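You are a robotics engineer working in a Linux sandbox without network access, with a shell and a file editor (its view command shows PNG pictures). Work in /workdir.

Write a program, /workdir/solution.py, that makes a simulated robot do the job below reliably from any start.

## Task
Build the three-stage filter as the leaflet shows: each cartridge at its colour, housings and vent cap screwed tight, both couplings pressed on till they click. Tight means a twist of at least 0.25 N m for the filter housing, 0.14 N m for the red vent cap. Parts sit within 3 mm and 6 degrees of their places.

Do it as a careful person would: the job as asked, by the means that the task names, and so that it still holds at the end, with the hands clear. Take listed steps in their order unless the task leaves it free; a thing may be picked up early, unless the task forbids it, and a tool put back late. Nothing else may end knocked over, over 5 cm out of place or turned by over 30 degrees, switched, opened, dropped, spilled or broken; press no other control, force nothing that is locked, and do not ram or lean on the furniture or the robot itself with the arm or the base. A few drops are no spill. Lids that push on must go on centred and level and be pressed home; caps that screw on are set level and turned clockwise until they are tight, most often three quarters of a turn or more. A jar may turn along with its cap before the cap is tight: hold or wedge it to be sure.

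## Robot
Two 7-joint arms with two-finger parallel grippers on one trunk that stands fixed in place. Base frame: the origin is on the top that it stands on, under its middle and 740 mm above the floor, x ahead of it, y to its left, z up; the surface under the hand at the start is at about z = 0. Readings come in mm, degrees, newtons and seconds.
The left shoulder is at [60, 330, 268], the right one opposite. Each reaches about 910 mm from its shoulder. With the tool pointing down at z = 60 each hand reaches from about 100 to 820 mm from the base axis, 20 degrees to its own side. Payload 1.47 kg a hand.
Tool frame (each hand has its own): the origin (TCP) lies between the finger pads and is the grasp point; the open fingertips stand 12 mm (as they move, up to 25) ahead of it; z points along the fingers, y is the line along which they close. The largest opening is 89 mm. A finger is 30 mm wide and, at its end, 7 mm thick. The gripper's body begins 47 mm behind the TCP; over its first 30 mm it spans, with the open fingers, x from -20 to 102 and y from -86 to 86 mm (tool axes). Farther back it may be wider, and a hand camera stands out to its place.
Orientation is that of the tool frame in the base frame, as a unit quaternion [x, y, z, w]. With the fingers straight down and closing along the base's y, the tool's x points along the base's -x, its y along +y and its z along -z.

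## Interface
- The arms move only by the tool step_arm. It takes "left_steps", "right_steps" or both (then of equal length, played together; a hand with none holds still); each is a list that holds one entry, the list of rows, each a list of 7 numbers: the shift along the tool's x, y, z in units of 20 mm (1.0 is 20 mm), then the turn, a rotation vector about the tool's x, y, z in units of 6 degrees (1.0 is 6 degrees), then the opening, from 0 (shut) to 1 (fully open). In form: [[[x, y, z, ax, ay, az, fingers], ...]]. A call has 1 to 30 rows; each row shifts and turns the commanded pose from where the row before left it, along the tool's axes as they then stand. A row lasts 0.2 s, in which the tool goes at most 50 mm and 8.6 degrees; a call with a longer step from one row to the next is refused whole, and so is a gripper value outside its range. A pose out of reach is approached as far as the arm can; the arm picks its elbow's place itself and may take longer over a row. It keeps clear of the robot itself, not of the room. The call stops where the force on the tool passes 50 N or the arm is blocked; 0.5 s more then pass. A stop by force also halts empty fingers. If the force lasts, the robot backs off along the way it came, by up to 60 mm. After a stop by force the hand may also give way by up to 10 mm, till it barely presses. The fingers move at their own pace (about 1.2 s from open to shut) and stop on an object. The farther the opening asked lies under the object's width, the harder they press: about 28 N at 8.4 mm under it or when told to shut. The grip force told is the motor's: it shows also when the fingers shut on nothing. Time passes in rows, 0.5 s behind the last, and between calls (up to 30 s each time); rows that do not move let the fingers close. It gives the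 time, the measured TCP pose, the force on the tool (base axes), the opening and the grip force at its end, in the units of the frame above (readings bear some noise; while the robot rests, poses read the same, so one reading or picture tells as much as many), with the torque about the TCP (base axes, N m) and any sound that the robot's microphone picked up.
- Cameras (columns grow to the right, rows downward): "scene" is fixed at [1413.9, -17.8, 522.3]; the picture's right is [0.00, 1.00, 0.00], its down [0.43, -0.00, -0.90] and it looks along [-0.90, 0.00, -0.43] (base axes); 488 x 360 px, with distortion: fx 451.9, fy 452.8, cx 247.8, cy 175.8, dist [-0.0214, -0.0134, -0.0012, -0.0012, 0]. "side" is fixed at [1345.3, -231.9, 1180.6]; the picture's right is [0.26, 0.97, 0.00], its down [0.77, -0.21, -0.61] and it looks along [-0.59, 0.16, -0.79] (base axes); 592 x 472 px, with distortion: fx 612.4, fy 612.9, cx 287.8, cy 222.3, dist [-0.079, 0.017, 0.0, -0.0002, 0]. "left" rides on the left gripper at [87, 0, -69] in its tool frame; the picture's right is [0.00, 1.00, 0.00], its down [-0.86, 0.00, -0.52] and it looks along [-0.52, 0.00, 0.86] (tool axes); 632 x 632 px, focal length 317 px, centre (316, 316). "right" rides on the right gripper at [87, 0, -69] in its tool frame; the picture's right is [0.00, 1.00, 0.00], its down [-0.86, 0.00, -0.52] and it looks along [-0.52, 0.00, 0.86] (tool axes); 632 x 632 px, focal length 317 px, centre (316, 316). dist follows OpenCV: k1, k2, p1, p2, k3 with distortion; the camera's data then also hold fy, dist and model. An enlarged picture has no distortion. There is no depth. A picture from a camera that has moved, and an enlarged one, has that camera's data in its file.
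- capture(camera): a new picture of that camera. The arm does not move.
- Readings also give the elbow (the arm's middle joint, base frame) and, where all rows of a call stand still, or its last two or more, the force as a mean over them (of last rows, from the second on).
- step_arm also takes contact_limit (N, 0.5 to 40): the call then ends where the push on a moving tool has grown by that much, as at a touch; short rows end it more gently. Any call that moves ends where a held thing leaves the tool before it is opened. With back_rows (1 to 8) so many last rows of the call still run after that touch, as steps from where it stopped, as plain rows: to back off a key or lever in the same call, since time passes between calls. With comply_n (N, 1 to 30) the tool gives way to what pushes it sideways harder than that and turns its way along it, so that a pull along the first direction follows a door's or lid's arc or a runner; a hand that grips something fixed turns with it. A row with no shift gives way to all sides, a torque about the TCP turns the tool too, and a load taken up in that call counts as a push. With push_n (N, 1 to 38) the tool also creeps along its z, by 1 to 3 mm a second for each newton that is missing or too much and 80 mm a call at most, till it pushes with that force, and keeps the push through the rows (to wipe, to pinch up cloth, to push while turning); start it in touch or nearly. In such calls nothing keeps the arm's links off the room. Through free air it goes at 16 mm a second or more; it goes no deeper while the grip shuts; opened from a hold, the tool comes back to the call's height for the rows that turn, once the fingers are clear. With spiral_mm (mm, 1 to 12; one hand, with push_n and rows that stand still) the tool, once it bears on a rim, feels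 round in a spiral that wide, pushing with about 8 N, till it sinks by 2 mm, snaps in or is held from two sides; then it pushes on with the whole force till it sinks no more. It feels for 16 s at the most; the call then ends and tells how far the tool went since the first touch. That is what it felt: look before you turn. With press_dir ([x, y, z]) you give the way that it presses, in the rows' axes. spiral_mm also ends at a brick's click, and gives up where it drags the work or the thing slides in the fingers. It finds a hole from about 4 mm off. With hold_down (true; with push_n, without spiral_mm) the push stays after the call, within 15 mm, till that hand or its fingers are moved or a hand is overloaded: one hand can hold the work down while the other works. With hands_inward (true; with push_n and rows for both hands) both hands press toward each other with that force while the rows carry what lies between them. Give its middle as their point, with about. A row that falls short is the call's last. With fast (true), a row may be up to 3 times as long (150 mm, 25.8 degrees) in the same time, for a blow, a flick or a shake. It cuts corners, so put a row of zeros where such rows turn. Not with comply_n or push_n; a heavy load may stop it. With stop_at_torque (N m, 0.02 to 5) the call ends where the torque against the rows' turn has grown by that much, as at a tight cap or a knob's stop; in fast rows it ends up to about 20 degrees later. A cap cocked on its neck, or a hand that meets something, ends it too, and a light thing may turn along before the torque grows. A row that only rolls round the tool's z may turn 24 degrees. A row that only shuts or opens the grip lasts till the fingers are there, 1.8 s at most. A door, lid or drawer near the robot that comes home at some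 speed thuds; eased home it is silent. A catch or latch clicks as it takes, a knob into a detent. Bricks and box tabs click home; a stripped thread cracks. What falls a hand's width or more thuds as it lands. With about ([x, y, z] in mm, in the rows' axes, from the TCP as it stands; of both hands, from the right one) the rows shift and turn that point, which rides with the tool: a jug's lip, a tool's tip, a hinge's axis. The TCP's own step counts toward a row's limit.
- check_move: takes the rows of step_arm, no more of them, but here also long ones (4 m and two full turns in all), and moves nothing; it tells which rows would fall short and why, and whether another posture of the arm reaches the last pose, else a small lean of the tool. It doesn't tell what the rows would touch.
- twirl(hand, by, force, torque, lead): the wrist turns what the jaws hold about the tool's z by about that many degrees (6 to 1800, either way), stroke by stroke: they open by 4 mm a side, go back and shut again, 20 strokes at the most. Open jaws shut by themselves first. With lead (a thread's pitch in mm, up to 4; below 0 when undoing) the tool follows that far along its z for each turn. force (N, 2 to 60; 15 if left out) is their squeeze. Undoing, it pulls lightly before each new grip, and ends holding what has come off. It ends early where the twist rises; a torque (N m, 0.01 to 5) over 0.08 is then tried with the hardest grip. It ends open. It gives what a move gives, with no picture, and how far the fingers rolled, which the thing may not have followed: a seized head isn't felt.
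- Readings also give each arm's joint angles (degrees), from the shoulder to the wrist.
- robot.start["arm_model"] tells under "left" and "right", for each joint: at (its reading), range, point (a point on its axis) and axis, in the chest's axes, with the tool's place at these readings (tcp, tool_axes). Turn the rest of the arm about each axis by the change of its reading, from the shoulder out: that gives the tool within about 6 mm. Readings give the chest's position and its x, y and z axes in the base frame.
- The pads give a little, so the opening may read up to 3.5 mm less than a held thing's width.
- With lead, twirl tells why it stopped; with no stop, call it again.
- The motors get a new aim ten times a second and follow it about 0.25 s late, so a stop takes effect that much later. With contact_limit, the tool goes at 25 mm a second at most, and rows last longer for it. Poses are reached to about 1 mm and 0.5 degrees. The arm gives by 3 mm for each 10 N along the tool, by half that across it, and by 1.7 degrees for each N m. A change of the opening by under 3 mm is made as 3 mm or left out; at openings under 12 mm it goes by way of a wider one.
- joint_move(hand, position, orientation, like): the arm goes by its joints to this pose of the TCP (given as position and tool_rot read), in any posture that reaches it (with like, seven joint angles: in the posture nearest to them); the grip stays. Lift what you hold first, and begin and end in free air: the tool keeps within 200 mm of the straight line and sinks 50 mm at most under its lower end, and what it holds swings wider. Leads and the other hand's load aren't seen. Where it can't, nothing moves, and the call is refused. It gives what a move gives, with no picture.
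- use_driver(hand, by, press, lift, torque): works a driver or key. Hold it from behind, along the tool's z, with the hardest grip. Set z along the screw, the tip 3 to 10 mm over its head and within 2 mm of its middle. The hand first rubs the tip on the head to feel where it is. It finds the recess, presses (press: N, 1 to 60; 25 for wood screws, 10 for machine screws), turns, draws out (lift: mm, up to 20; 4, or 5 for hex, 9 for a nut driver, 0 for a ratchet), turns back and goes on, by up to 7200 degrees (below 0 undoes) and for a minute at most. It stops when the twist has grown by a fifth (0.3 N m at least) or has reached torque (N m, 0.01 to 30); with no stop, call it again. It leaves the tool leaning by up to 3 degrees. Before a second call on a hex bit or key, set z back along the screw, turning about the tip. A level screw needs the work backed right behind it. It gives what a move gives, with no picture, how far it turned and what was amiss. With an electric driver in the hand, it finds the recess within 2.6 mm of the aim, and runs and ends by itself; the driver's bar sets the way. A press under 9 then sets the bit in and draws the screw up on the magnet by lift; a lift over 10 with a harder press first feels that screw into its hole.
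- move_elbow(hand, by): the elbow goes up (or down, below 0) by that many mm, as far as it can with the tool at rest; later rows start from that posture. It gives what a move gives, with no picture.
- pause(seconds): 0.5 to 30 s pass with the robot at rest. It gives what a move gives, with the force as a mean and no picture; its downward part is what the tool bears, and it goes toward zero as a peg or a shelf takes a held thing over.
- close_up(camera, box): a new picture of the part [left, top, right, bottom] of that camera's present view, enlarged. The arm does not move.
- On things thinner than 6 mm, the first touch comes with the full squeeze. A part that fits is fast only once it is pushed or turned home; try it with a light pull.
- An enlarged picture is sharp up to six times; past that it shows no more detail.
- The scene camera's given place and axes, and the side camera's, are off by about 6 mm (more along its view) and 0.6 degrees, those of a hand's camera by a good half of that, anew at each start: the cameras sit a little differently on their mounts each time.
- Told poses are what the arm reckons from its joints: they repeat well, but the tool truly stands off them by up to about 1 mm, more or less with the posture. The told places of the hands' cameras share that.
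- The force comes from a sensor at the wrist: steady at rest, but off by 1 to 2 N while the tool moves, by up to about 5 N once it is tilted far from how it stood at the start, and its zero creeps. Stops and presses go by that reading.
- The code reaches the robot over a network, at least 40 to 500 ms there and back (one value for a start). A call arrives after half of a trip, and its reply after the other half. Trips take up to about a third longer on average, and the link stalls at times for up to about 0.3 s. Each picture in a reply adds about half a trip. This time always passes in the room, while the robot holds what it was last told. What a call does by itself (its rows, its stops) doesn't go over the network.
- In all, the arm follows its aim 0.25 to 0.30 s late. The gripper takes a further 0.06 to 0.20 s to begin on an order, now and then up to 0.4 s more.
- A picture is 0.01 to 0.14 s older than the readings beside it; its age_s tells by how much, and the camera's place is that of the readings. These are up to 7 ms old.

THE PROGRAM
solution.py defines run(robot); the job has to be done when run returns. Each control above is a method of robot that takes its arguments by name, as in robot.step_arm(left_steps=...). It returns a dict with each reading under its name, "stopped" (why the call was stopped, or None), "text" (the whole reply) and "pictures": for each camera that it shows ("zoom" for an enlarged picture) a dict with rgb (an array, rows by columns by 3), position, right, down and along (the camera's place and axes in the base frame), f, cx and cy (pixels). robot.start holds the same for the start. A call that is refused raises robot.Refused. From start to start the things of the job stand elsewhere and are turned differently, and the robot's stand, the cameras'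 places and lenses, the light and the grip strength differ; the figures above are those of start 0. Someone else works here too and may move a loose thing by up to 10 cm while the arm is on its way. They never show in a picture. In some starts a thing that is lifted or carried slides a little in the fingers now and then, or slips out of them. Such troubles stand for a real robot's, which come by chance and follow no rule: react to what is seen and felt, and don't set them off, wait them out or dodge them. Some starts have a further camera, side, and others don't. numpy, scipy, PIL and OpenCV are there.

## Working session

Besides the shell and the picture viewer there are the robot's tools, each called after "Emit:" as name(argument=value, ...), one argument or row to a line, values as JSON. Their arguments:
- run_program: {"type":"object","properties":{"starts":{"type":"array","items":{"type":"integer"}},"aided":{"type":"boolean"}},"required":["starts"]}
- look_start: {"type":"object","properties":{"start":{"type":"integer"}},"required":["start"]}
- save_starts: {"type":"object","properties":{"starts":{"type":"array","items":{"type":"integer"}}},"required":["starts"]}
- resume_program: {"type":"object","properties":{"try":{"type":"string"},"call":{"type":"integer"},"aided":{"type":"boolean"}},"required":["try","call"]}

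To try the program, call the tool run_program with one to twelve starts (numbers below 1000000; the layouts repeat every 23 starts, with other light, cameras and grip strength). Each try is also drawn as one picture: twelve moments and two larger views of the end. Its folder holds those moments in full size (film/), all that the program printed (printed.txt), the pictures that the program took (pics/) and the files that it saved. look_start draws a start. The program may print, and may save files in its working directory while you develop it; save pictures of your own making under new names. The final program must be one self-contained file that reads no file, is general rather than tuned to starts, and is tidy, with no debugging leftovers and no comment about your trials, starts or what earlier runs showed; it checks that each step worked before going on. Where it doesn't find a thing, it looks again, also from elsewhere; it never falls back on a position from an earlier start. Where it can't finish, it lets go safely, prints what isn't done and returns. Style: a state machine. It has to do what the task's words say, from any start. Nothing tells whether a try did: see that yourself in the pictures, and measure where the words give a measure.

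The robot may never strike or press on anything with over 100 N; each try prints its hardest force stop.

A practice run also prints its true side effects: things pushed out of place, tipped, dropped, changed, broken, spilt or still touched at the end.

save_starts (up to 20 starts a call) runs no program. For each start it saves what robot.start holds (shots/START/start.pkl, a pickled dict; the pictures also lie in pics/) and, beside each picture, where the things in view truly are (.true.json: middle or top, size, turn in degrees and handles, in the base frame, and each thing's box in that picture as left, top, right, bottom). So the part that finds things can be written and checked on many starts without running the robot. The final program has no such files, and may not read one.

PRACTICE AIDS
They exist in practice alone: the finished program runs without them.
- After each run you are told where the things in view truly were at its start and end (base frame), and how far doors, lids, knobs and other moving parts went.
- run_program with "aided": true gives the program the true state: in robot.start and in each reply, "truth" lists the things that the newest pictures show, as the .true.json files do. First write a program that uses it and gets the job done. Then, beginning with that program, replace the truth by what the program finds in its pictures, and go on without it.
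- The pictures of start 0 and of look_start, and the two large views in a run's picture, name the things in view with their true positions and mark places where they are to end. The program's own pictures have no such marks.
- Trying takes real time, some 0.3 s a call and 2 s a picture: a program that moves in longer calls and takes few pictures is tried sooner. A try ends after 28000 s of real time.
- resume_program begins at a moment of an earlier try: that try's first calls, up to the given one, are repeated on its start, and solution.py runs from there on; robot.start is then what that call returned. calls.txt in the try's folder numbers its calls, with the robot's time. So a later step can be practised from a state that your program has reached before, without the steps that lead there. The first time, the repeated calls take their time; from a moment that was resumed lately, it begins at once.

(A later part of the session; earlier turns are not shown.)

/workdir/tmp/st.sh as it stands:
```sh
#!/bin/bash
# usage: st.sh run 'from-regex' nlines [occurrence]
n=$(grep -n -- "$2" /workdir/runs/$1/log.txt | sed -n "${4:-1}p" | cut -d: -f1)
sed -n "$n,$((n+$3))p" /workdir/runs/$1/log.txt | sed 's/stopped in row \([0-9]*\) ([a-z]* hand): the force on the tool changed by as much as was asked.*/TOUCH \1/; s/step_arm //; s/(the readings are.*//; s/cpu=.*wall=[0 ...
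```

```bash
cd /workdir && tmp/st.sh 044_start42 '^set_on_seat call 783' 16 | cut -c1-200; grep -h -B1 ' OFF ' runs/044*/log.txt | grep -B1 -E 'OFF .*[ -\[][1-9][0-9]\.' | cut -c1-170 | head -40; tmp/st.sh 044_start42 '^fetch call 558' 12 | cut -c1-250
```

```text
set_on_seat call 783 t=1640  housing
    #784 joint_move right [  22.   12.   -2.   89.    6.  120. -145.] [ 389. -181.  315.] OFF [-13.8   2.8   1.8  14.  -24.5 -50.8  56.1]
    #784 joint_move right [ 578.2 -323.2  196.8] F [ 0.4 -0.8  3.9] o 25.9 stopped (right hand): the held thing left the tool; the commanded pose is now the measured one 
SETBACK the right arm was stopped: stopped (right hand): the held thing left the tool; the commanded pose is now the measured one
recover call 785 t=1644  housing
    #786 right [ 576.8 -322.1  192.5] F [ 1.  -0.7  1.2] o 10.1  
    #787 right [ 576.8 -322.5  239.7] F [ 1.1 -0.7  0.9] o 10.1  
choose call 787 t=1649  
inspect call 787 t=1649  housing
    #788 joint_move right [-29. -16.  -0. 132.  46.  60. -97.] [ 493. -430.  285.]
    #789 right [ 492.7 -429.6  284.7] F [-0.3  0.   0.8] o 88.9  
    #792 joint_move right [ -9.  -3.  -2. 116.  19.  71. -24.] [ 510. -344.  258.]
    #793 joint_move right [10. 10. -1. 99. -8. 83. 48.] [ 535. -291.  251.]
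    #794 joint_move right [ 29.  23.  -1.  82. -34.  95. 121.] [ 580. -219.  285.]
  061_inspect housing ok=True sc=0.50 at [ 582.5 -318.    28.5] tilt 90.0 moved [0.1 0.  0. ] 0.1 err [ 0.5  1.  -0.5] ttilt 90
    #797 joint_move right [ 37.  21.  -3. 117. -49.  69.  84.] [ 523. -206.  118.]
  uneven 0.040 at 65 deg
    #68 joint_move right [ -14.   17.    1.  112.    7.   85. -124.] [ 440. -384.  136.]
    #71 joint_move right [ 13.  -4.   0.  88.   4.  87. -62.] [ 519. -203.  444.] OFF [-10.6  -0.1   9.8   0.2   1.   -0.1  -1. ]
--
    #314 joint_move right [ 62.   4.  -1. 125.   1.  80.  26.] [221. -36. 150.] OFF [ 4.2 -0.1 -4.3 -0.   0.3 -0.  -0.3]
    #315 joint_move right [ 40.  -2.  -2. 134.  18.  76. -57.] [263. -88. 146.] OFF [ 12.9  -0.2 -12.8   0.1  -0.4  -0.2   0.5]
--
check call 381 t=841 cpu=42 wall=779 white cartridge
    #382 joint_move left [ 58.  -4.   0. 111.  -9.  90. 131.] [299.  28. 279.] OFF [-12.8  -0.2  12.5   0.    0.7  -0.1  -0.6]
--
    #514 joint_move left [ 50.  12.   1.  99. -31.  88. 109.] [447.  45. 270.]
    #515 joint_move left [ 20.  -0.   1.  87. -21.  89.  73.] [540. 238. 431.] OFF [ 10.8   0.  -10.6   0.1   0.1  -0.    0. ]
--
    #509 joint_move right [ 87.  10.   8. 107. -31. 109. 130.] [167.  18. 267.]
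    #510 joint_move right [ 51.   2.   2. 108. -14.  73.  79.] [386.  16. 267.] OFF [  9.9   0.2 -10.2  -0.3   0.6   0.1  -0.4]
--
    #592 joint_move left [ 89.   3.   3.  76. -16.  96.  60.] [ 111. -159.  462.] OFF [-9.1  0.1  9.8 -0.1 -0.7  0.2  0.4]
    #593 joint_move left [ 98.  -3.   3.  32. -13. 112.  10.] [ 51. -20. 758.] OFF [-19.   -0.4  15.5   0.4   3.2  -0.4  -1.2]
--
    #696 joint_move left [ 37.  -9.  -6.  99.  20.  96. -93.] [358.  53. 408.]
    #697 joint_move left [   7.   -1.  -10.  116.   29.   99. -139.] [395. 221. 274.] OFF [ 14.5  -0.2 -14.3   0.2  -0.2  -0.2   0.3]
--
    #797 joint_move right [ 41. -11.   2.  92. -24.  69. -36.] [488. -44. 535.]
    #798 joint_move right [ 63.   3.   3. 120. -49.  48. -73.] [367. 121. 244.] OFF [-13.7   0.3  14.2  -0.1  -1.2   0.7   0.9]
--
    #78 joint_move right [ 13.   7. -15. 110. -10.  92. 121.] [ 437. -383.  220.]
    #79 joint_move right [-13.  -1. -10. 126.   7.  82.  34.] [ 375. -432.  176.] OFF [ 12.   -0.2 -11.9   0.1  -0.1  -0.1   0.4]
--
check call 433 t=857 cpu=47 wall=873 seal ring
    #434 joint_move right [ 62.  -1.   2. 137. -28.  68.  99.] [285. -78. 127.] OFF [-19.4  -0.1  19.3   0.1   0.2  -0.3  -0.4]
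--
    #534 joint_move left [ 94. -41.  30. 136.   3.  88.  93.] [-82. 109. 296.]
    #535 joint_move left [101. -57.  33. 118.  -8.  95.  78.] [-120.  164.  484.] OFF [16.2  7.9 -4.2 -0.8 -9.6  3.3 11.6]
--
    #549 joint_move right [104. -37.  27. 135.   0.  88.  99.] [-105. -116.  295.]
    #550 joint_move right [ 95. -44.  27.  97.  -9. 120. 104.] [ -61. -188.  538.] OFF [10.1  3.4 -2.5 -0.4 -3.6  1.5  6.6]
--
    #562 joint_move right [ 75.   4.  22.  93.   3.  77. -55.] [-12. 188. 358.] OFF [ 4.2 -0.3 -4.5  0.2  0.5 -0.1 -0.3]
    #563 joint_move right [ 73.  -3.  -3. 104. -11.  81. -46.] [258.  82. 322.] OFF [-10.2  -0.4   9.6   0.4   0.6  -0.3  -0.6]
--
set_on_seat call 783 t=1640 cpu=71 wall=1542 housing
fetch call 558 t=1107  white cartridge
    #559 joint_move left [ 81.  18.  -8.  65. -11. 102. 104.] [ 251. -162.  401.]
    #560 joint_move left [ 57.  12. -13.  30.  -2. 113.  56.] [379.   4. 658.]
    #561 joint_move left [ 60. -25.   0.  65.   0.  90.   0.] [221.  51. 768.]
    #562 joint_move right [ 75.   4.  22.  93.   3.  77. -55.] [-12. 188. 358.] OFF [ 4.2 -0.3 -4.5  0.2  0.5 -0.1 -0.3]
    #563 joint_move right [ 73.  -3.  -3. 104. -11.  81. -46.] [258.  82. 322.] OFF [-10.2  -0.4   9.6   0.4   0.6  -0.3  -0.6]
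  REFUSED joint_move right [ 81.2   8.    3.5 116.3  -0.6  55.7 -50. ] [106.9 163.1 175.3] L [59.4, -25.2, 0.3, 65.4, 0.2, 89.6, -0.1] R [62.9, -3.0, 6.2, 104.8, -10.0, 8
    #564 joint_move right [ 72.   2.   5. 111.  -5.  68. -48.] [187. 135. 248.] OFF [-5.8  0.   6.   0.1 -0.5  0.2  0.6]
  REFUSED joint_move right [ 81.2   8.    3.5 116.3  -0.6  55.7 -50. ] [106.9 163.1 175.3] L [59.3, -25.2, 0.3, 65.4, 0.2, 89.7, -0.1] R [66.3, 2.5, 10.8, 110.6, -5.8, 68
    #565 joint_move right [ 74.   5.   7. 113.  -3.  62. -49.] [147. 152. 211.] OFF [-5.8  0.3  6.1 -0.2 -1.   0.3  1. ]
  REFUSED joint_move right [ 81.2   8.    3.5 116.3  -0.6  55.7 -50. ] [106.9 163.1 175.3] L [59.3, -25.2, 0.3, 65.4, 0.2, 89.7, -0.1] R [68.0, 5.5, 13.2, 113.2, -4.2, 62
    #566 joint_move right [ 75.   7.   8. 115.  -2.  59. -49.] [127. 158. 193.] OFF [-5.8  0.1  6.1  0.2 -0.8 -0.1  0.8]
  REFUSED joint_move right [ 81.2   8.    3.5 116.3  -0.6  55.7 -50. ] [106.9 163.1 175.3] L [59.3, -25.2, 0.3, 65.4, 0.2, 89.7, -0.1] R [68.8, 6.8, 14.4, 114.9, -3.2, 59
```

```bash
cd /workdir && wc -l src/*.py && cat src/a_geometry.py src/b_robot.py src/c_arm.py
```

```text
  192 src/a_geometry.py
  169 src/b_robot.py
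  220 src/c_arm.py
  254 src/d_vision.py
  166 src/e_things.py
  113 src/f_scene.py
  272 src/g_plan.py
  510 src/h_job.py
 1896 total
"""Builds the three-stage filter.

The program is a state machine (class Job, at the end). It rests on a model of the
table top that is found and kept up to date with the hand cameras, and on a planner
that chooses hand, grasp and path within that model. Units are mm, degrees and N.
"""
import itertools
from collections import namedtuple

import cv2
import numpy as np
from scipy.ndimage import gaussian_filter1d
from scipy.optimize import least_squares
from scipy.spatial.transform import Rotation


class Setback(Exception):
    """A step didn't work; the job looks again and repeats it."""


class Refusal(Setback):
    """The robot wouldn't take a call."""


# ---------------------------------------------------------------- geometry

UP = np.array([0.0, 0.0, 1.0])


def length(v):
    return np.sqrt(np.einsum("...i,...i", v, v))


def unit(v):
    return v / np.maximum(length(v), 1e-9)[..., None]


def angle(a, b):
    return np.degrees(np.arccos(np.clip((unit(a) * unit(b)).sum(-1), -1, 1)))


def heading(degrees):
    """The level unit vector with that bearing."""
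    a = np.radians(degrees)
    return np.stack([np.cos(a), np.sin(a), 0 * a], -1)


def bearing(v):
    return np.degrees(np.arctan2(v[..., 1], v[..., 0]))


def level(v):
    return v * [1, 1, 0]


def turn(axis, degrees=1.0):
    """The rotation by that many degrees times the length of the axis."""
    return Rotation.from_rotvec(np.radians(degrees) * np.asarray(axis, float)).as_matrix()


def turn_onto(a, b):
    """The shortest rotation that takes direction a to direction b."""
    return turn(unit(np.cross(a, b)), angle(a, b))


def turn_vector(matrix):
    return np.degrees(Rotation.from_matrix(matrix).as_rotvec())


def frame(z, y=None):
    """Axes, as columns, with this z and with y as near to the given one as can be."""
    z = unit(np.asarray(z, float))
    if y is None:
        y = [0, 1, 0] if abs(z[2]) > 0.7 else np.cross(UP, z)
    x = unit(np.cross(y, z))
    return np.stack([x, np.cross(z, x), z], -1)


def grid(*ranges):
    """All combinations of the values, one to a row."""
    return np.stack(np.meshgrid(*ranges, indexing="ij"), -1).reshape(-1, len(ranges))


class Pose(namedtuple("Pose", "at axes")):
    """A position with axes (the columns of a matrix)."""

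    def place(self, points):
        return self.at + np.asarray(points) @ self.axes.T

    def local(self, points):
        return (points - self.at) @ self.axes

    def then(self, inner):
        return Pose(self.place(inner.at), self.axes @ inner.axes)

    def inverse(self):
        return Pose(-self.at @ self.axes, self.axes.T)

    def shifted(self, by):
        return Pose(self.at + by, self.axes)

    def backed(self, distance):
        return self.shifted(-distance * self.axes[:, 2])

    def turned(self, matrix, about):
        return Pose(about + matrix @ (self.at - about), matrix @ self.axes)

    def toward(self, goal, share):
        swing = turn_vector(goal.axes @ self.axes.T)
        return Pose(self.at + share * (goal.at - self.at), turn(swing, share) @ self.axes)


class Solid:
    """A box or a cylinder (along its z), swollen by a skin."""

    def __init__(self, pose, half, is_round=False, skin=0.0):
        self.pose, self.half, self.is_round, self.skin = pose, np.asarray(half), is_round, skin
        self.top = pose.at[2] + np.abs(pose.axes[2]) @ (self.half[[0, 0, 1]] if is_round else self.half) + skin

    def distance(self, points):
        local = np.abs(self.pose.local(points))
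        x, y, z = local[..., 0], local[..., 1], local[..., 2]
        if self.is_round:
            x, z = np.hypot(x, y) - self.half[0], z - self.half[1]
            y = np.minimum(x, 0)
        else:
            x, y, z = x - self.half[0], y - self.half[1], z - self.half[2]
        deepest = np.maximum(np.maximum(x, y), z)
        outside = np.sqrt(np.maximum(x, 0) ** 2 + np.maximum(y, 0) ** 2 + np.maximum(z, 0) ** 2)
        return np.where(deepest > 0, outside, deepest) - self.skin

    def moved(self, pose, skin=0.0):
        return Solid(pose.then(self.pose), self.half, self.is_round, self.skin + skin)

    def ray_lengths(self, origin, rays):
        """How many times its own length each ray runs until it meets the solid."""
        half = self.half + self.skin
        start, along = self.pose.local(origin), rays @ self.pose.axes + 1e-9
        flats = slice(2, 3) if self.is_round else slice(3)
        one, other = ((k * half[-1 if self.is_round else flats] - start[flats]) / along[..., flats] for k in (-1, 1))
        enter, leave = np.minimum(one, other).max(-1), np.maximum(one, other).min(-1)
        if self.is_round:
            square = (along[..., :2] ** 2).sum(-1)
            nearest = -along[..., :2] @ start[:2] / square
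            chord = np.sqrt(np.maximum(nearest**2 - (start[:2] @ start[:2] - half[0] ** 2) / square, 0))
            enter, leave = np.maximum(enter, nearest - chord), np.minimum(leave, nearest + chord)
        return np.where((enter < leave) & (enter > 0), enter, np.inf)


class Outside:
    """All that lies farther than a margin from a solid."""

    top = np.inf

    def __init__(self, solid, margin):
        self.solid, self.margin = solid, margin

    def distance(self, points):
        return self.margin - self.solid.distance(points)


def box(pose, low, high):
    low, high = np.array(low, float), np.array(high, float)
    return Solid(Pose(pose.place((low + high) / 2), pose.axes), (high - low) / 2)


def cylinder(start, end, radius, skin=0.0):
    start, end = np.array(start, float), np.array(end, float)
    pose = Pose((start + end) / 2, frame(end - start))
    return Solid(pose, [radius, length(end - start) / 2], True, skin)


def capsule(start, end, radius):
    return cylinder(start, end, 0.0, radius)


def ray_lengths(origin, rays, solids):
    return np.min([solid.ray_lengths(origin, rays) for solid in solids], 0)


def clearance(points, radii, solids, enough=60.0):
    """For each set of balls (points: sets by balls by 3), its least gap to the solids, up to enough."""
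    middle = points.mean(1)
    spread = (length(points - middle[:, None]) + radii).max(1)
    gap = np.full(len(points), enough)
    for solid in solids:
        near = solid.distance(middle) - spread < gap
        if near.any():
            gap[near] = np.minimum(gap[near], (solid.distance(points[near]) - radii).min(1))
    return gap


# ---------------------------------------------------------------- the robot's build

UPPER_ARM = np.array([52.5, 0.0, 293.0])
FOREARM = np.array([-77.5, 0.0, 342.5])
WRIST_TO_TCP = np.array([-76.0, 0.0, 246.8])
TOOL_FLIP = np.diag([-1.0, -1.0, 1.0])
JOINT_LOW = np.array([-172, -113, -172, 3, -172, -85, -172.0])
JOINT_HIGH = np.array([172, 115, 172, 176, 172, 150, 172.0])
JOINT_WEIGHT = np.array([1.0, 1.0, 0.8, 0.8, 0.6, 0.6, 0.4])
FULL_OPENING = 89.0
LEAST_GAP, TRAVEL_GAP, ROOM = 1.5, 25.0, 30.0

WORLD = Pose(np.zeros(3), np.eye(3))
TABLE = box(WORLD, [-3000, -3000, -500], [3000, 3000, 0])
MAST = [
    cylinder([0, 0, 0], [0, 0, 45], 47),
    cylinder([0, 0, 45], [0, 0, 100], 40),
    box(WORLD, [-80, -27, 85], [75, 27, 107]),
    cylinder([-77, 0, 85], [-77, 0, 124], 33),
    capsule([-3, 0, 100], [-186, 0, 800], 20),
    capsule([-170, 0, 850], [-170, 0, 1100], 100),
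]
PEDESTALS = [
    solid
    for y in (-330, 330)
    for solid in (cylinder([60, y, 0], [60, y, 14], 66), cylinder([60, y, 0], [60, y, 200], 50),
                  capsule([60, y, 220], [60, y, 275], 57), box(WORLD, [-55, y - 35, 0], [60, y + 35, 90]))
]


def about_z(a):
    c, s, o = np.cos(a), np.sin(a), np.zeros_like(a)
    return np.stack([c, -s, o, s, c, o, o, o, o + 1], -1).reshape(a.shape + (3, 3))


def about_y(a):
    c, s, o = np.cos(a), np.sin(a), np.zeros_like(a)
    return np.stack([c, o, s, o, o + 1, o, -s, o, c], -1).reshape(a.shape + (3, 3))


def fingertip(opening):
    """How far the fingertips stand ahead of the TCP."""
    return np.sqrt(55.0**2 - (opening / 2 - 8.9) ** 2) - 30.0


def hand_balls(opening):
    """The hand as balls in the tool frame, one to a row: x, y, z, radius."""
    y, tip = opening / 2, fingertip(opening)
    across = np.linspace(-15.5, 15.5, 5)
    pivot = np.array([0, y + 11, tip - 45, 9])
    corner = np.array([0, np.interp(opening, [0, 25, 57, 89], [47, 57, 70, 80]),
                       np.interp(opening, [0, 25, 57, 89], [-46, -49, -57, -71]), 10])
    side = np.vstack([
        grid(across, [y, y + 7], tip - np.array([0, 7, 15, 26, 38]), [0]),
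        grid([-7.8, 0, 7.8], [y + 16], tip - np.array([7, 14, 23, 33]), [0]),
        np.linspace(pivot, corner, 5),
        np.linspace(corner, [0, 50, -85, 12], 4)[1:],
        np.linspace([0, y + 3, tip - 50, 14], [0, 22, -70, 15], 3),
        grid([-12, 12], [13, 38], [-62], [15]),
        grid([0], [22], [-85, -108, -130], [35]),
    ])
    middle = np.array([
        [92, 0, -83, 22], [70, 0, -95, 14], [50, 0, -108, 16], [-42, 0, -100, 25],
        [0, 0, -165, 45], [0, 0, -205, 45], [0, 0, -250, 48],
    ])
    return np.vstack([side, side * [1, -1, 1, 1], middle])


class Linkage:
    """Kinematics of one arm. Joint angles come in rows, so that many are handled at once."""

    def __init__(self, side):
        flip = -1 if side == "left" else 1
        self.shoulder = np.array([60.0, -330.0 * flip, 268.0])
        self.sign = np.array([flip, 1, flip, 1, flip, 1, flip])

    def chain(self, joints):
        """The axes after each joint, and the places of elbow, wrist and TCP."""
        angles = np.radians(joints * self.sign)
        axes = [about_z(angles[..., 0])]
        for i in range(1, 7):
            axes.append(axes[-1] @ (about_y if i % 2 else about_z)(angles[..., i]))
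        elbow = self.shoulder + axes[2] @ UPPER_ARM
        wrist = elbow + axes[3] @ FOREARM
        return axes, elbow, wrist, wrist + axes[5] @ WRIST_TO_TCP

    def tool(self, joints):
        axes, _, _, tcp = self.chain(joints)
        return Pose(tcp, axes[6] @ TOOL_FLIP)

    def jacobian(self, joints):
        """The TCP's speed (in units of 300 mm) and turn rate for each joint's rate."""
        axes, elbow, wrist, tcp = self.chain(joints)
        pivots = [self.shoulder] * 3 + [elbow, wrist, wrist, tcp]
        columns = []
        for i, pivot in enumerate(pivots):
            axis = axes[i][..., 1 if i % 2 else 2] * self.sign[i]
            columns.append(np.concatenate([np.cross(axis, tcp - pivot) / 300, axis], -1))
        return np.stack(columns, -1)

    def follow(self, joints, goal):
        """The postures that a short straight move leads to, and which of them arrive."""
        for _ in range(6):
            now = self.tool(joints)
            swing = np.radians(turn_vector(goal.axes @ np.swapaxes(now.axes, -1, -2)))
            error = np.concatenate([(goal.at - now.at) / 300, swing], -1)
            if length(error).max() < 0.001:
                break
            jacobian = self.jacobian(joints)
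            back = np.swapaxes(jacobian, -1, -2)
            step = back @ np.linalg.solve(jacobian @ back + 1e-4 * np.eye(6), error[..., None])
            joints = joints + np.clip(np.degrees(step[..., 0]), -20, 20)
        return joints, (length(error) < 0.001) & self.allowed(joints)

    @staticmethod
    def allowed(joints):
        return ((joints > JOINT_LOW) & (joints < JOINT_HIGH)).all(-1)

    def postures(self, goal):
        """Postures that reach a pose: those for each whole degree of the last joint."""
        a7 = np.radians(np.arange(JOINT_LOW[6], JOINT_HIGH[6]))
        hand = goal.axes @ TOOL_FLIP @ about_z(-a7)
        reach = np.einsum("nji,nj->ni", hand, goal.at - hand @ WRIST_TO_TCP - self.shoulder)
        upper, fore = length(UPPER_ARM), length(FOREARM)
        bend = (length(reach) ** 2 - upper**2 - fore**2) / (2 * upper * fore)
        a4 = (np.arccos(np.clip(bend, -1, 1)) + np.arctan2(UPPER_ARM[0], UPPER_ARM[2])
              - np.arctan2(FOREARM[0], FOREARM[2]))
        arm = about_y(-a4) @ UPPER_ARM + FOREARM
        sine = -reach[:, 1] / arm[:, 0]
        good = (np.abs(bend) < 0.998) & (np.abs(sine) < 1)
        a7, hand, reach, a4, arm, sine = (v[good] for v in (a7, hand, reach, a4, arm, sine))
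        found = []
        for a5 in (np.arcsin(sine), np.pi - np.arcsin(sine)):
            a6 = np.arctan2(arm[:, 0] * np.cos(a5), arm[:, 2]) - np.arctan2(reach[:, 0], reach[:, 2])
            m = hand @ about_y(-a6) @ about_z(-a5) @ about_y(-a4)
            for k in (1, -1):
                found.append(np.stack([
                    np.arctan2(k * m[:, 1, 2], k * m[:, 0, 2]), k * np.arccos(np.clip(m[:, 2, 2], -1, 1)),
                    np.arctan2(k * m[:, 2, 1], -k * m[:, 2, 0]), a4, a5, a6, a7], 1))
        middle = (JOINT_LOW + JOINT_HIGH) / 2
        joints = (np.degrees(np.vstack(found)) * self.sign - middle + 180) % 360 - 180 + middle
        return joints[self.allowed(joints)]

    def strain(self, joints):
        """How awkward postures are: elbow low, arm twisted, joints near their ends."""
        elbow = self.chain(joints)[1]
        room = np.minimum(joints - JOINT_LOW, JOINT_HIGH - joints)
        twist = np.abs(joints[..., 2]) + np.abs(joints[..., 4]) + np.maximum(np.abs(joints[..., 0]) - 90, 0)
        return (570 - elbow[..., 2]) / 200 + twist / 120 + (np.maximum(22 - room, 0) ** 2).sum(-1) / 300

    def link_balls(self, joints):
        """Upper arm, forearm and wrist as balls: their middles for each posture, and their radii."""
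        axes, elbow, wrist, _ = self.chain(joints)
        side = 72.0 * self.sign[0]
        middles = [self.shoulder + axes[1] @ spot
                   for spot in ([0, side, 0], [0, side, 55], [0, side, 105], [0, 0, 135], [0, 0, 200])]
        middles.append(elbow)
        middles += [wrist - axes[3] @ [0, 0, back] for back in (300.0, 240.0, 180.0, 120.0, 60.0, 0.0)]
        middles.append(wrist + axes[5] @ [-40.0, 0, 0])
        return np.stack(middles, -2), np.array([58, 58, 58, 64, 70, 95, 70, 55, 52, 58, 70, 70, 55.0])

    def solids(self, joints):
        """The arm as an obstacle for the other one."""
        tool = self.tool(joints)
        links = [Solid(Pose(middle, np.eye(3)), np.zeros(3), skin=radius + 4)
                 for middle, radius in zip(*self.link_balls(joints))]
        return links + [capsule(tool.place([0, 0, -60]), tool.place([0, 0, -200]), 115)]


# ---------------------------------------------------------------- moving an arm

class Arm:
    """One arm with its hand: readings, straight moves and paths round obstacles."""

    def __init__(self, robot, side, readings):
        self.robot, self.side, self.readings = robot, side, readings
        self.linkage, self.bias = Linkage(side), np.zeros(len(LIKELY_BIAS))
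        self.aim = self.pose
        self.asked = FULL_OPENING
        self.load, self.has_clicked = np.zeros((0, 4)), False
        self.random = np.random.default_rng(0)
        first = View(readings["pictures"][side], self.bias, [])
        self.lens, self.focal, self.picture_size = self.pose.inverse().then(first.told), first.focal, first.size

    @property
    def pose(self):
        axes = Rotation.from_quat(self.readings[self.side + "_tool_rot"]).as_matrix()
        return Pose(self.readings[self.side + "_position"] + self.bias[6:], axes)

    @property
    def joints(self):
        return np.array(self.readings[self.side + "_joint angles"])

    @property
    def opening(self):
        return self.readings[self.side + "_opening"]

    @property
    def is_empty(self):
        return self.opening < 3

    @property
    def force(self):
        return np.array(self.readings[self.side + "_contact_force"])

    def call(self, control, **arguments):
        try:
            reply = getattr(self.robot, control)(**arguments)
        except self.robot.Refused as refusal:
            raise Refusal(f"{control} was refused: {refusal}")
        self.readings.update(reply)
        self.has_clicked |= "heard: snap" in reply["text"]
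        return reply

    def play(self, rows, **options):
        """Plays rows; returns why they were stopped, or None."""
        for first in range(0, len(rows), 30):
            part = [[float(v) for v in row] + [self.asked / FULL_OPENING] for row in rows[first:first + 30]]
            reply = self.call("step_arm", **{self.side + "_steps": [part]}, **options)
            if reply["stopped"] or "out of reach" in reply["text"]:
                self.aim = self.pose
                return reply["stopped"] or "out of reach"
        return None

    def glide(self, goal, pace=20.0, **options):
        """Goes straight to a pose, pace mm to a row; returns why it was stopped, or None."""
        start, rows = self.aim, []
        shift, swing = goal.at - start.at, turn_vector(start.axes.T @ goal.axes)
        count = int(max(length(shift) / pace, length(swing) / min(pace, 7.0))) + 1
        for i in range(1, count + 1):
            # Rows count to two decimals; each makes up for the rounding of the one before.
            step = self.aim.inverse().then(start.toward(goal, i / count))
            rows.append(np.round(np.r_[step.at / 20, turn_vector(step.axes) / 6], 2))
            self.aim = self.aim.then(Pose(20 * rows[-1][:3], turn(rows[-1][3:], 6)))
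        stopped = self.play(rows, **options)
        if stopped and "lies on the row's line" in stopped and length(shift) > 0.5:
            self.aim = start.toward(goal, (self.pose.at - start.at) @ shift / (shift @ shift))
        return stopped

    def was_mere_slide(self, stopped):
        """Whether a move was stopped for a lost load that is still between the fingers."""
        if "left the tool" not in (stopped or ""):
            return False
        self.call("pause", seconds=1.0)
        return not self.is_empty

    def go(self, goal, pace=20.0, **options):
        stopped = self.glide(goal, pace, **options)
        if self.was_mere_slide(stopped):
            stopped = self.glide(goal, pace, **options)
        if stopped:
            raise Setback(f"the {self.side} hand was stopped: {stopped}")

    def settle(self, goal, pace=10.0, **options):
        """Goes to a pose close by, making up for it if the arm is off by more than it scatters."""
        self.go(goal, pace, **options)
        miss = self.pose.at - goal.at
        if length(miss) > 0.9:
            self.aim = goal.shifted(0.8 * miss)
            self.go(goal)

    def rise(self, height, pace=12.0):
        self.go(self.aim.shifted(UP * height), pace)

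    def look(self, target=None, span=None):
        """A view from the hand's camera: all of it, or enlarged to a span round a target."""
        self.call("pause", seconds=0.5)
        if target is None:
            picture = self.call("capture", camera=self.side)["pictures"][self.side]
        else:
            local = self.pose.then(self.lens).local(target)
            half = np.clip(self.focal * span / 2 / max(local[2], 1), 55, self.picture_size.min() / 2)
            middle = self.picture_size / 2 + self.focal * local[:2] / max(local[2], 1)
            middle = np.clip(middle, half, self.picture_size - half)
            part = [int(v) for v in (*(middle - half), *(middle + half))]
            picture = self.call("close_up", camera=self.side, box=part)["pictures"]["zoom"]
        return View(picture, self.bias, hand_solids(self.pose, self.opening) + MAST + PEDESTALS)

    def jaws(self, opening):
        self.asked = float(np.clip(opening, 0, FULL_OPENING))
        self.play([np.zeros(6)])

    def swing(self, joints, splits=3):
        """Goes by the joints to a posture close by; in two halves if the whole is refused."""
        goal = self.linkage.tool(joints)
        order = dict(hand=self.side, position=goal.at.tolist(), like=joints.tolist(),
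                     orientation=Rotation.from_matrix(goal.axes).as_quat().tolist())
        try:
            stopped = self.call("joint_move", **order)["stopped"]
        except Refusal:
            if not splits:
                raise
            for half in ((self.joints + joints) / 2, joints):
                self.swing(half, splits - 1)
            return
        if self.was_mere_slide(stopped):
            stopped = self.call("joint_move", **order)["stopped"]
        self.aim = self.pose if stopped else goal.shifted(self.bias[6:])
        if stopped:
            raise Setback(f"the {self.side} arm was stopped: {stopped}")

    def link_gaps(self, joints, balls, solids):
        """For each posture, the least gap from the links to the solids and to the hand's balls."""
        links, radii = self.linkage.link_balls(joints)
        tool = self.linkage.tool(joints)
        upper_arm = (links[:, :7] - tool.at[:, None]) @ tool.axes
        own = length(balls[:, None, :3] - upper_arm[:, None]) - balls[:, 3, None] - radii[:7]
        tall = [solid for solid in solids if solid.top > (links[..., 2] - radii).min() - ROOM]
        return np.min([own.min((1, 2)), clearance(links, radii, tall, ROOM),
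                       clearance(links[:, 8:], radii[8:], PEDESTALS, ROOM)], 0)

    def gaps(self, joints, balls, solids):
        """For each posture, the least gap that the arm and the hand's balls leave."""
        tool = self.linkage.tool(joints)
        points = tool.at[:, None] + balls[:, :3] @ np.swapaxes(tool.axes, 1, 2)
        return np.minimum(clearance(points, balls[:, 3], solids + PEDESTALS, ROOM), self.link_gaps(joints, balls, solids))

    def travel(self, goal, solids):
        """Goes by the joints to a posture, on a path that keeps away from the solids."""
        balls = np.vstack([hand_balls(self.opening), self.load])
        ends = np.array([self.joints, goal])
        end_gaps = self.gaps(ends, balls, solids)

        def is_free(a, b):
            way = np.linspace(a, b, int(length((b - a) * JOINT_WEIGHT) / 2) + 2)
            from_ends = length((way[:, None] - ends) * JOINT_WEIGHT)
            needed = np.minimum((end_gaps - 2 + 0.3 * from_ends).min(1), TRAVEL_GAP)
            return all((self.gaps(way[i::4], balls, solids) > needed[i::4]).all()
                       for i in range(min(4, len(way))))

        path = self.find_path(ends[0], goal, is_free)
        for a, b in zip(path, path[1:]):
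            count = int(np.abs((b - a) * JOINT_WEIGHT).max() / 40) + 1
            for joints in np.linspace(a, b, count + 1)[1:]:
                self.swing(joints)

    def find_path(self, start, goal, is_free):
        """Grows paths from both ends through random postures until two of them meet."""
        if is_free(start, goal):
            return [start, goal]
        trees, found = ([[start]], [[goal]]), []
        for attempt in range(600):
            if found and attempt > 60 or len(found) > 4:
                break
            ours, theirs = trees[attempt % 2], trees[1 - attempt % 2]
            spot = start + (goal - start) * self.random.random()
            raised = self.linkage.tool(spot).shifted(UP * self.random.uniform(0, 250))
            spot = self.linkage.follow(spot, raised)[0] + self.random.normal(0, 4 + attempt / 8, 7)
            spot = np.clip(spot, JOINT_LOW + 3, JOINT_HIGH - 3)
            branch = min(ours, key=lambda path: length((path[-1] - spot) * JOINT_WEIGHT))
            if not is_free(branch[-1], spot):
                continue
            ours.append(branch + [spot])
            for other in (theirs[0], min(theirs, key=lambda path: length((path[-1] - spot) * JOINT_WEIGHT))):
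                if is_free(spot, other[-1]):
                    path = ours[-1] + other[::-1]
                    found.append(path[::-1] if attempt % 2 else path)
                    break
        if not found:
            raise Setback(f"the {self.side} arm finds no free path")
        path = min(found, key=lambda path: length(np.diff(path, axis=0) * JOINT_WEIGHT).sum())
        for i in range(len(path) - 2, 0, -1):
            if is_free(path[i - 1], path[i + 1]):
                del path[i]
        return path

    def posture_for(self, poses, balls, solids, near=None):
        """The easiest posture at the first pose from which straight moves lead through the
        others, with its cost; None if there is none."""
        starts = self.linkage.postures(poses[0])
        hands = np.array([pose.place(balls[:, :3]) for pose in poses])
        if not len(starts) or clearance(hands, balls[:, 3], solids + PEDESTALS, ROOM).min() < LEAST_GAP:
            return None
        cost = self.linkage.strain(starts)
        if near is not None:
            cost = cost + length((starts - near) * JOINT_WEIGHT) / 150
        order = np.argsort(cost)
        order = np.r_[order[:24:4], order[24::12]][:20]
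        starts, cost = starts[order], cost[order]
        joints = starts
        for pose in poses:
            joints, good = self.linkage.follow(joints, pose)
            good &= self.link_gaps(joints, balls, solids) > LEAST_GAP
            if not good.any():
                return None
            starts, cost, joints = starts[good], cost[good], joints[good]
        return starts[0], cost[0]
```

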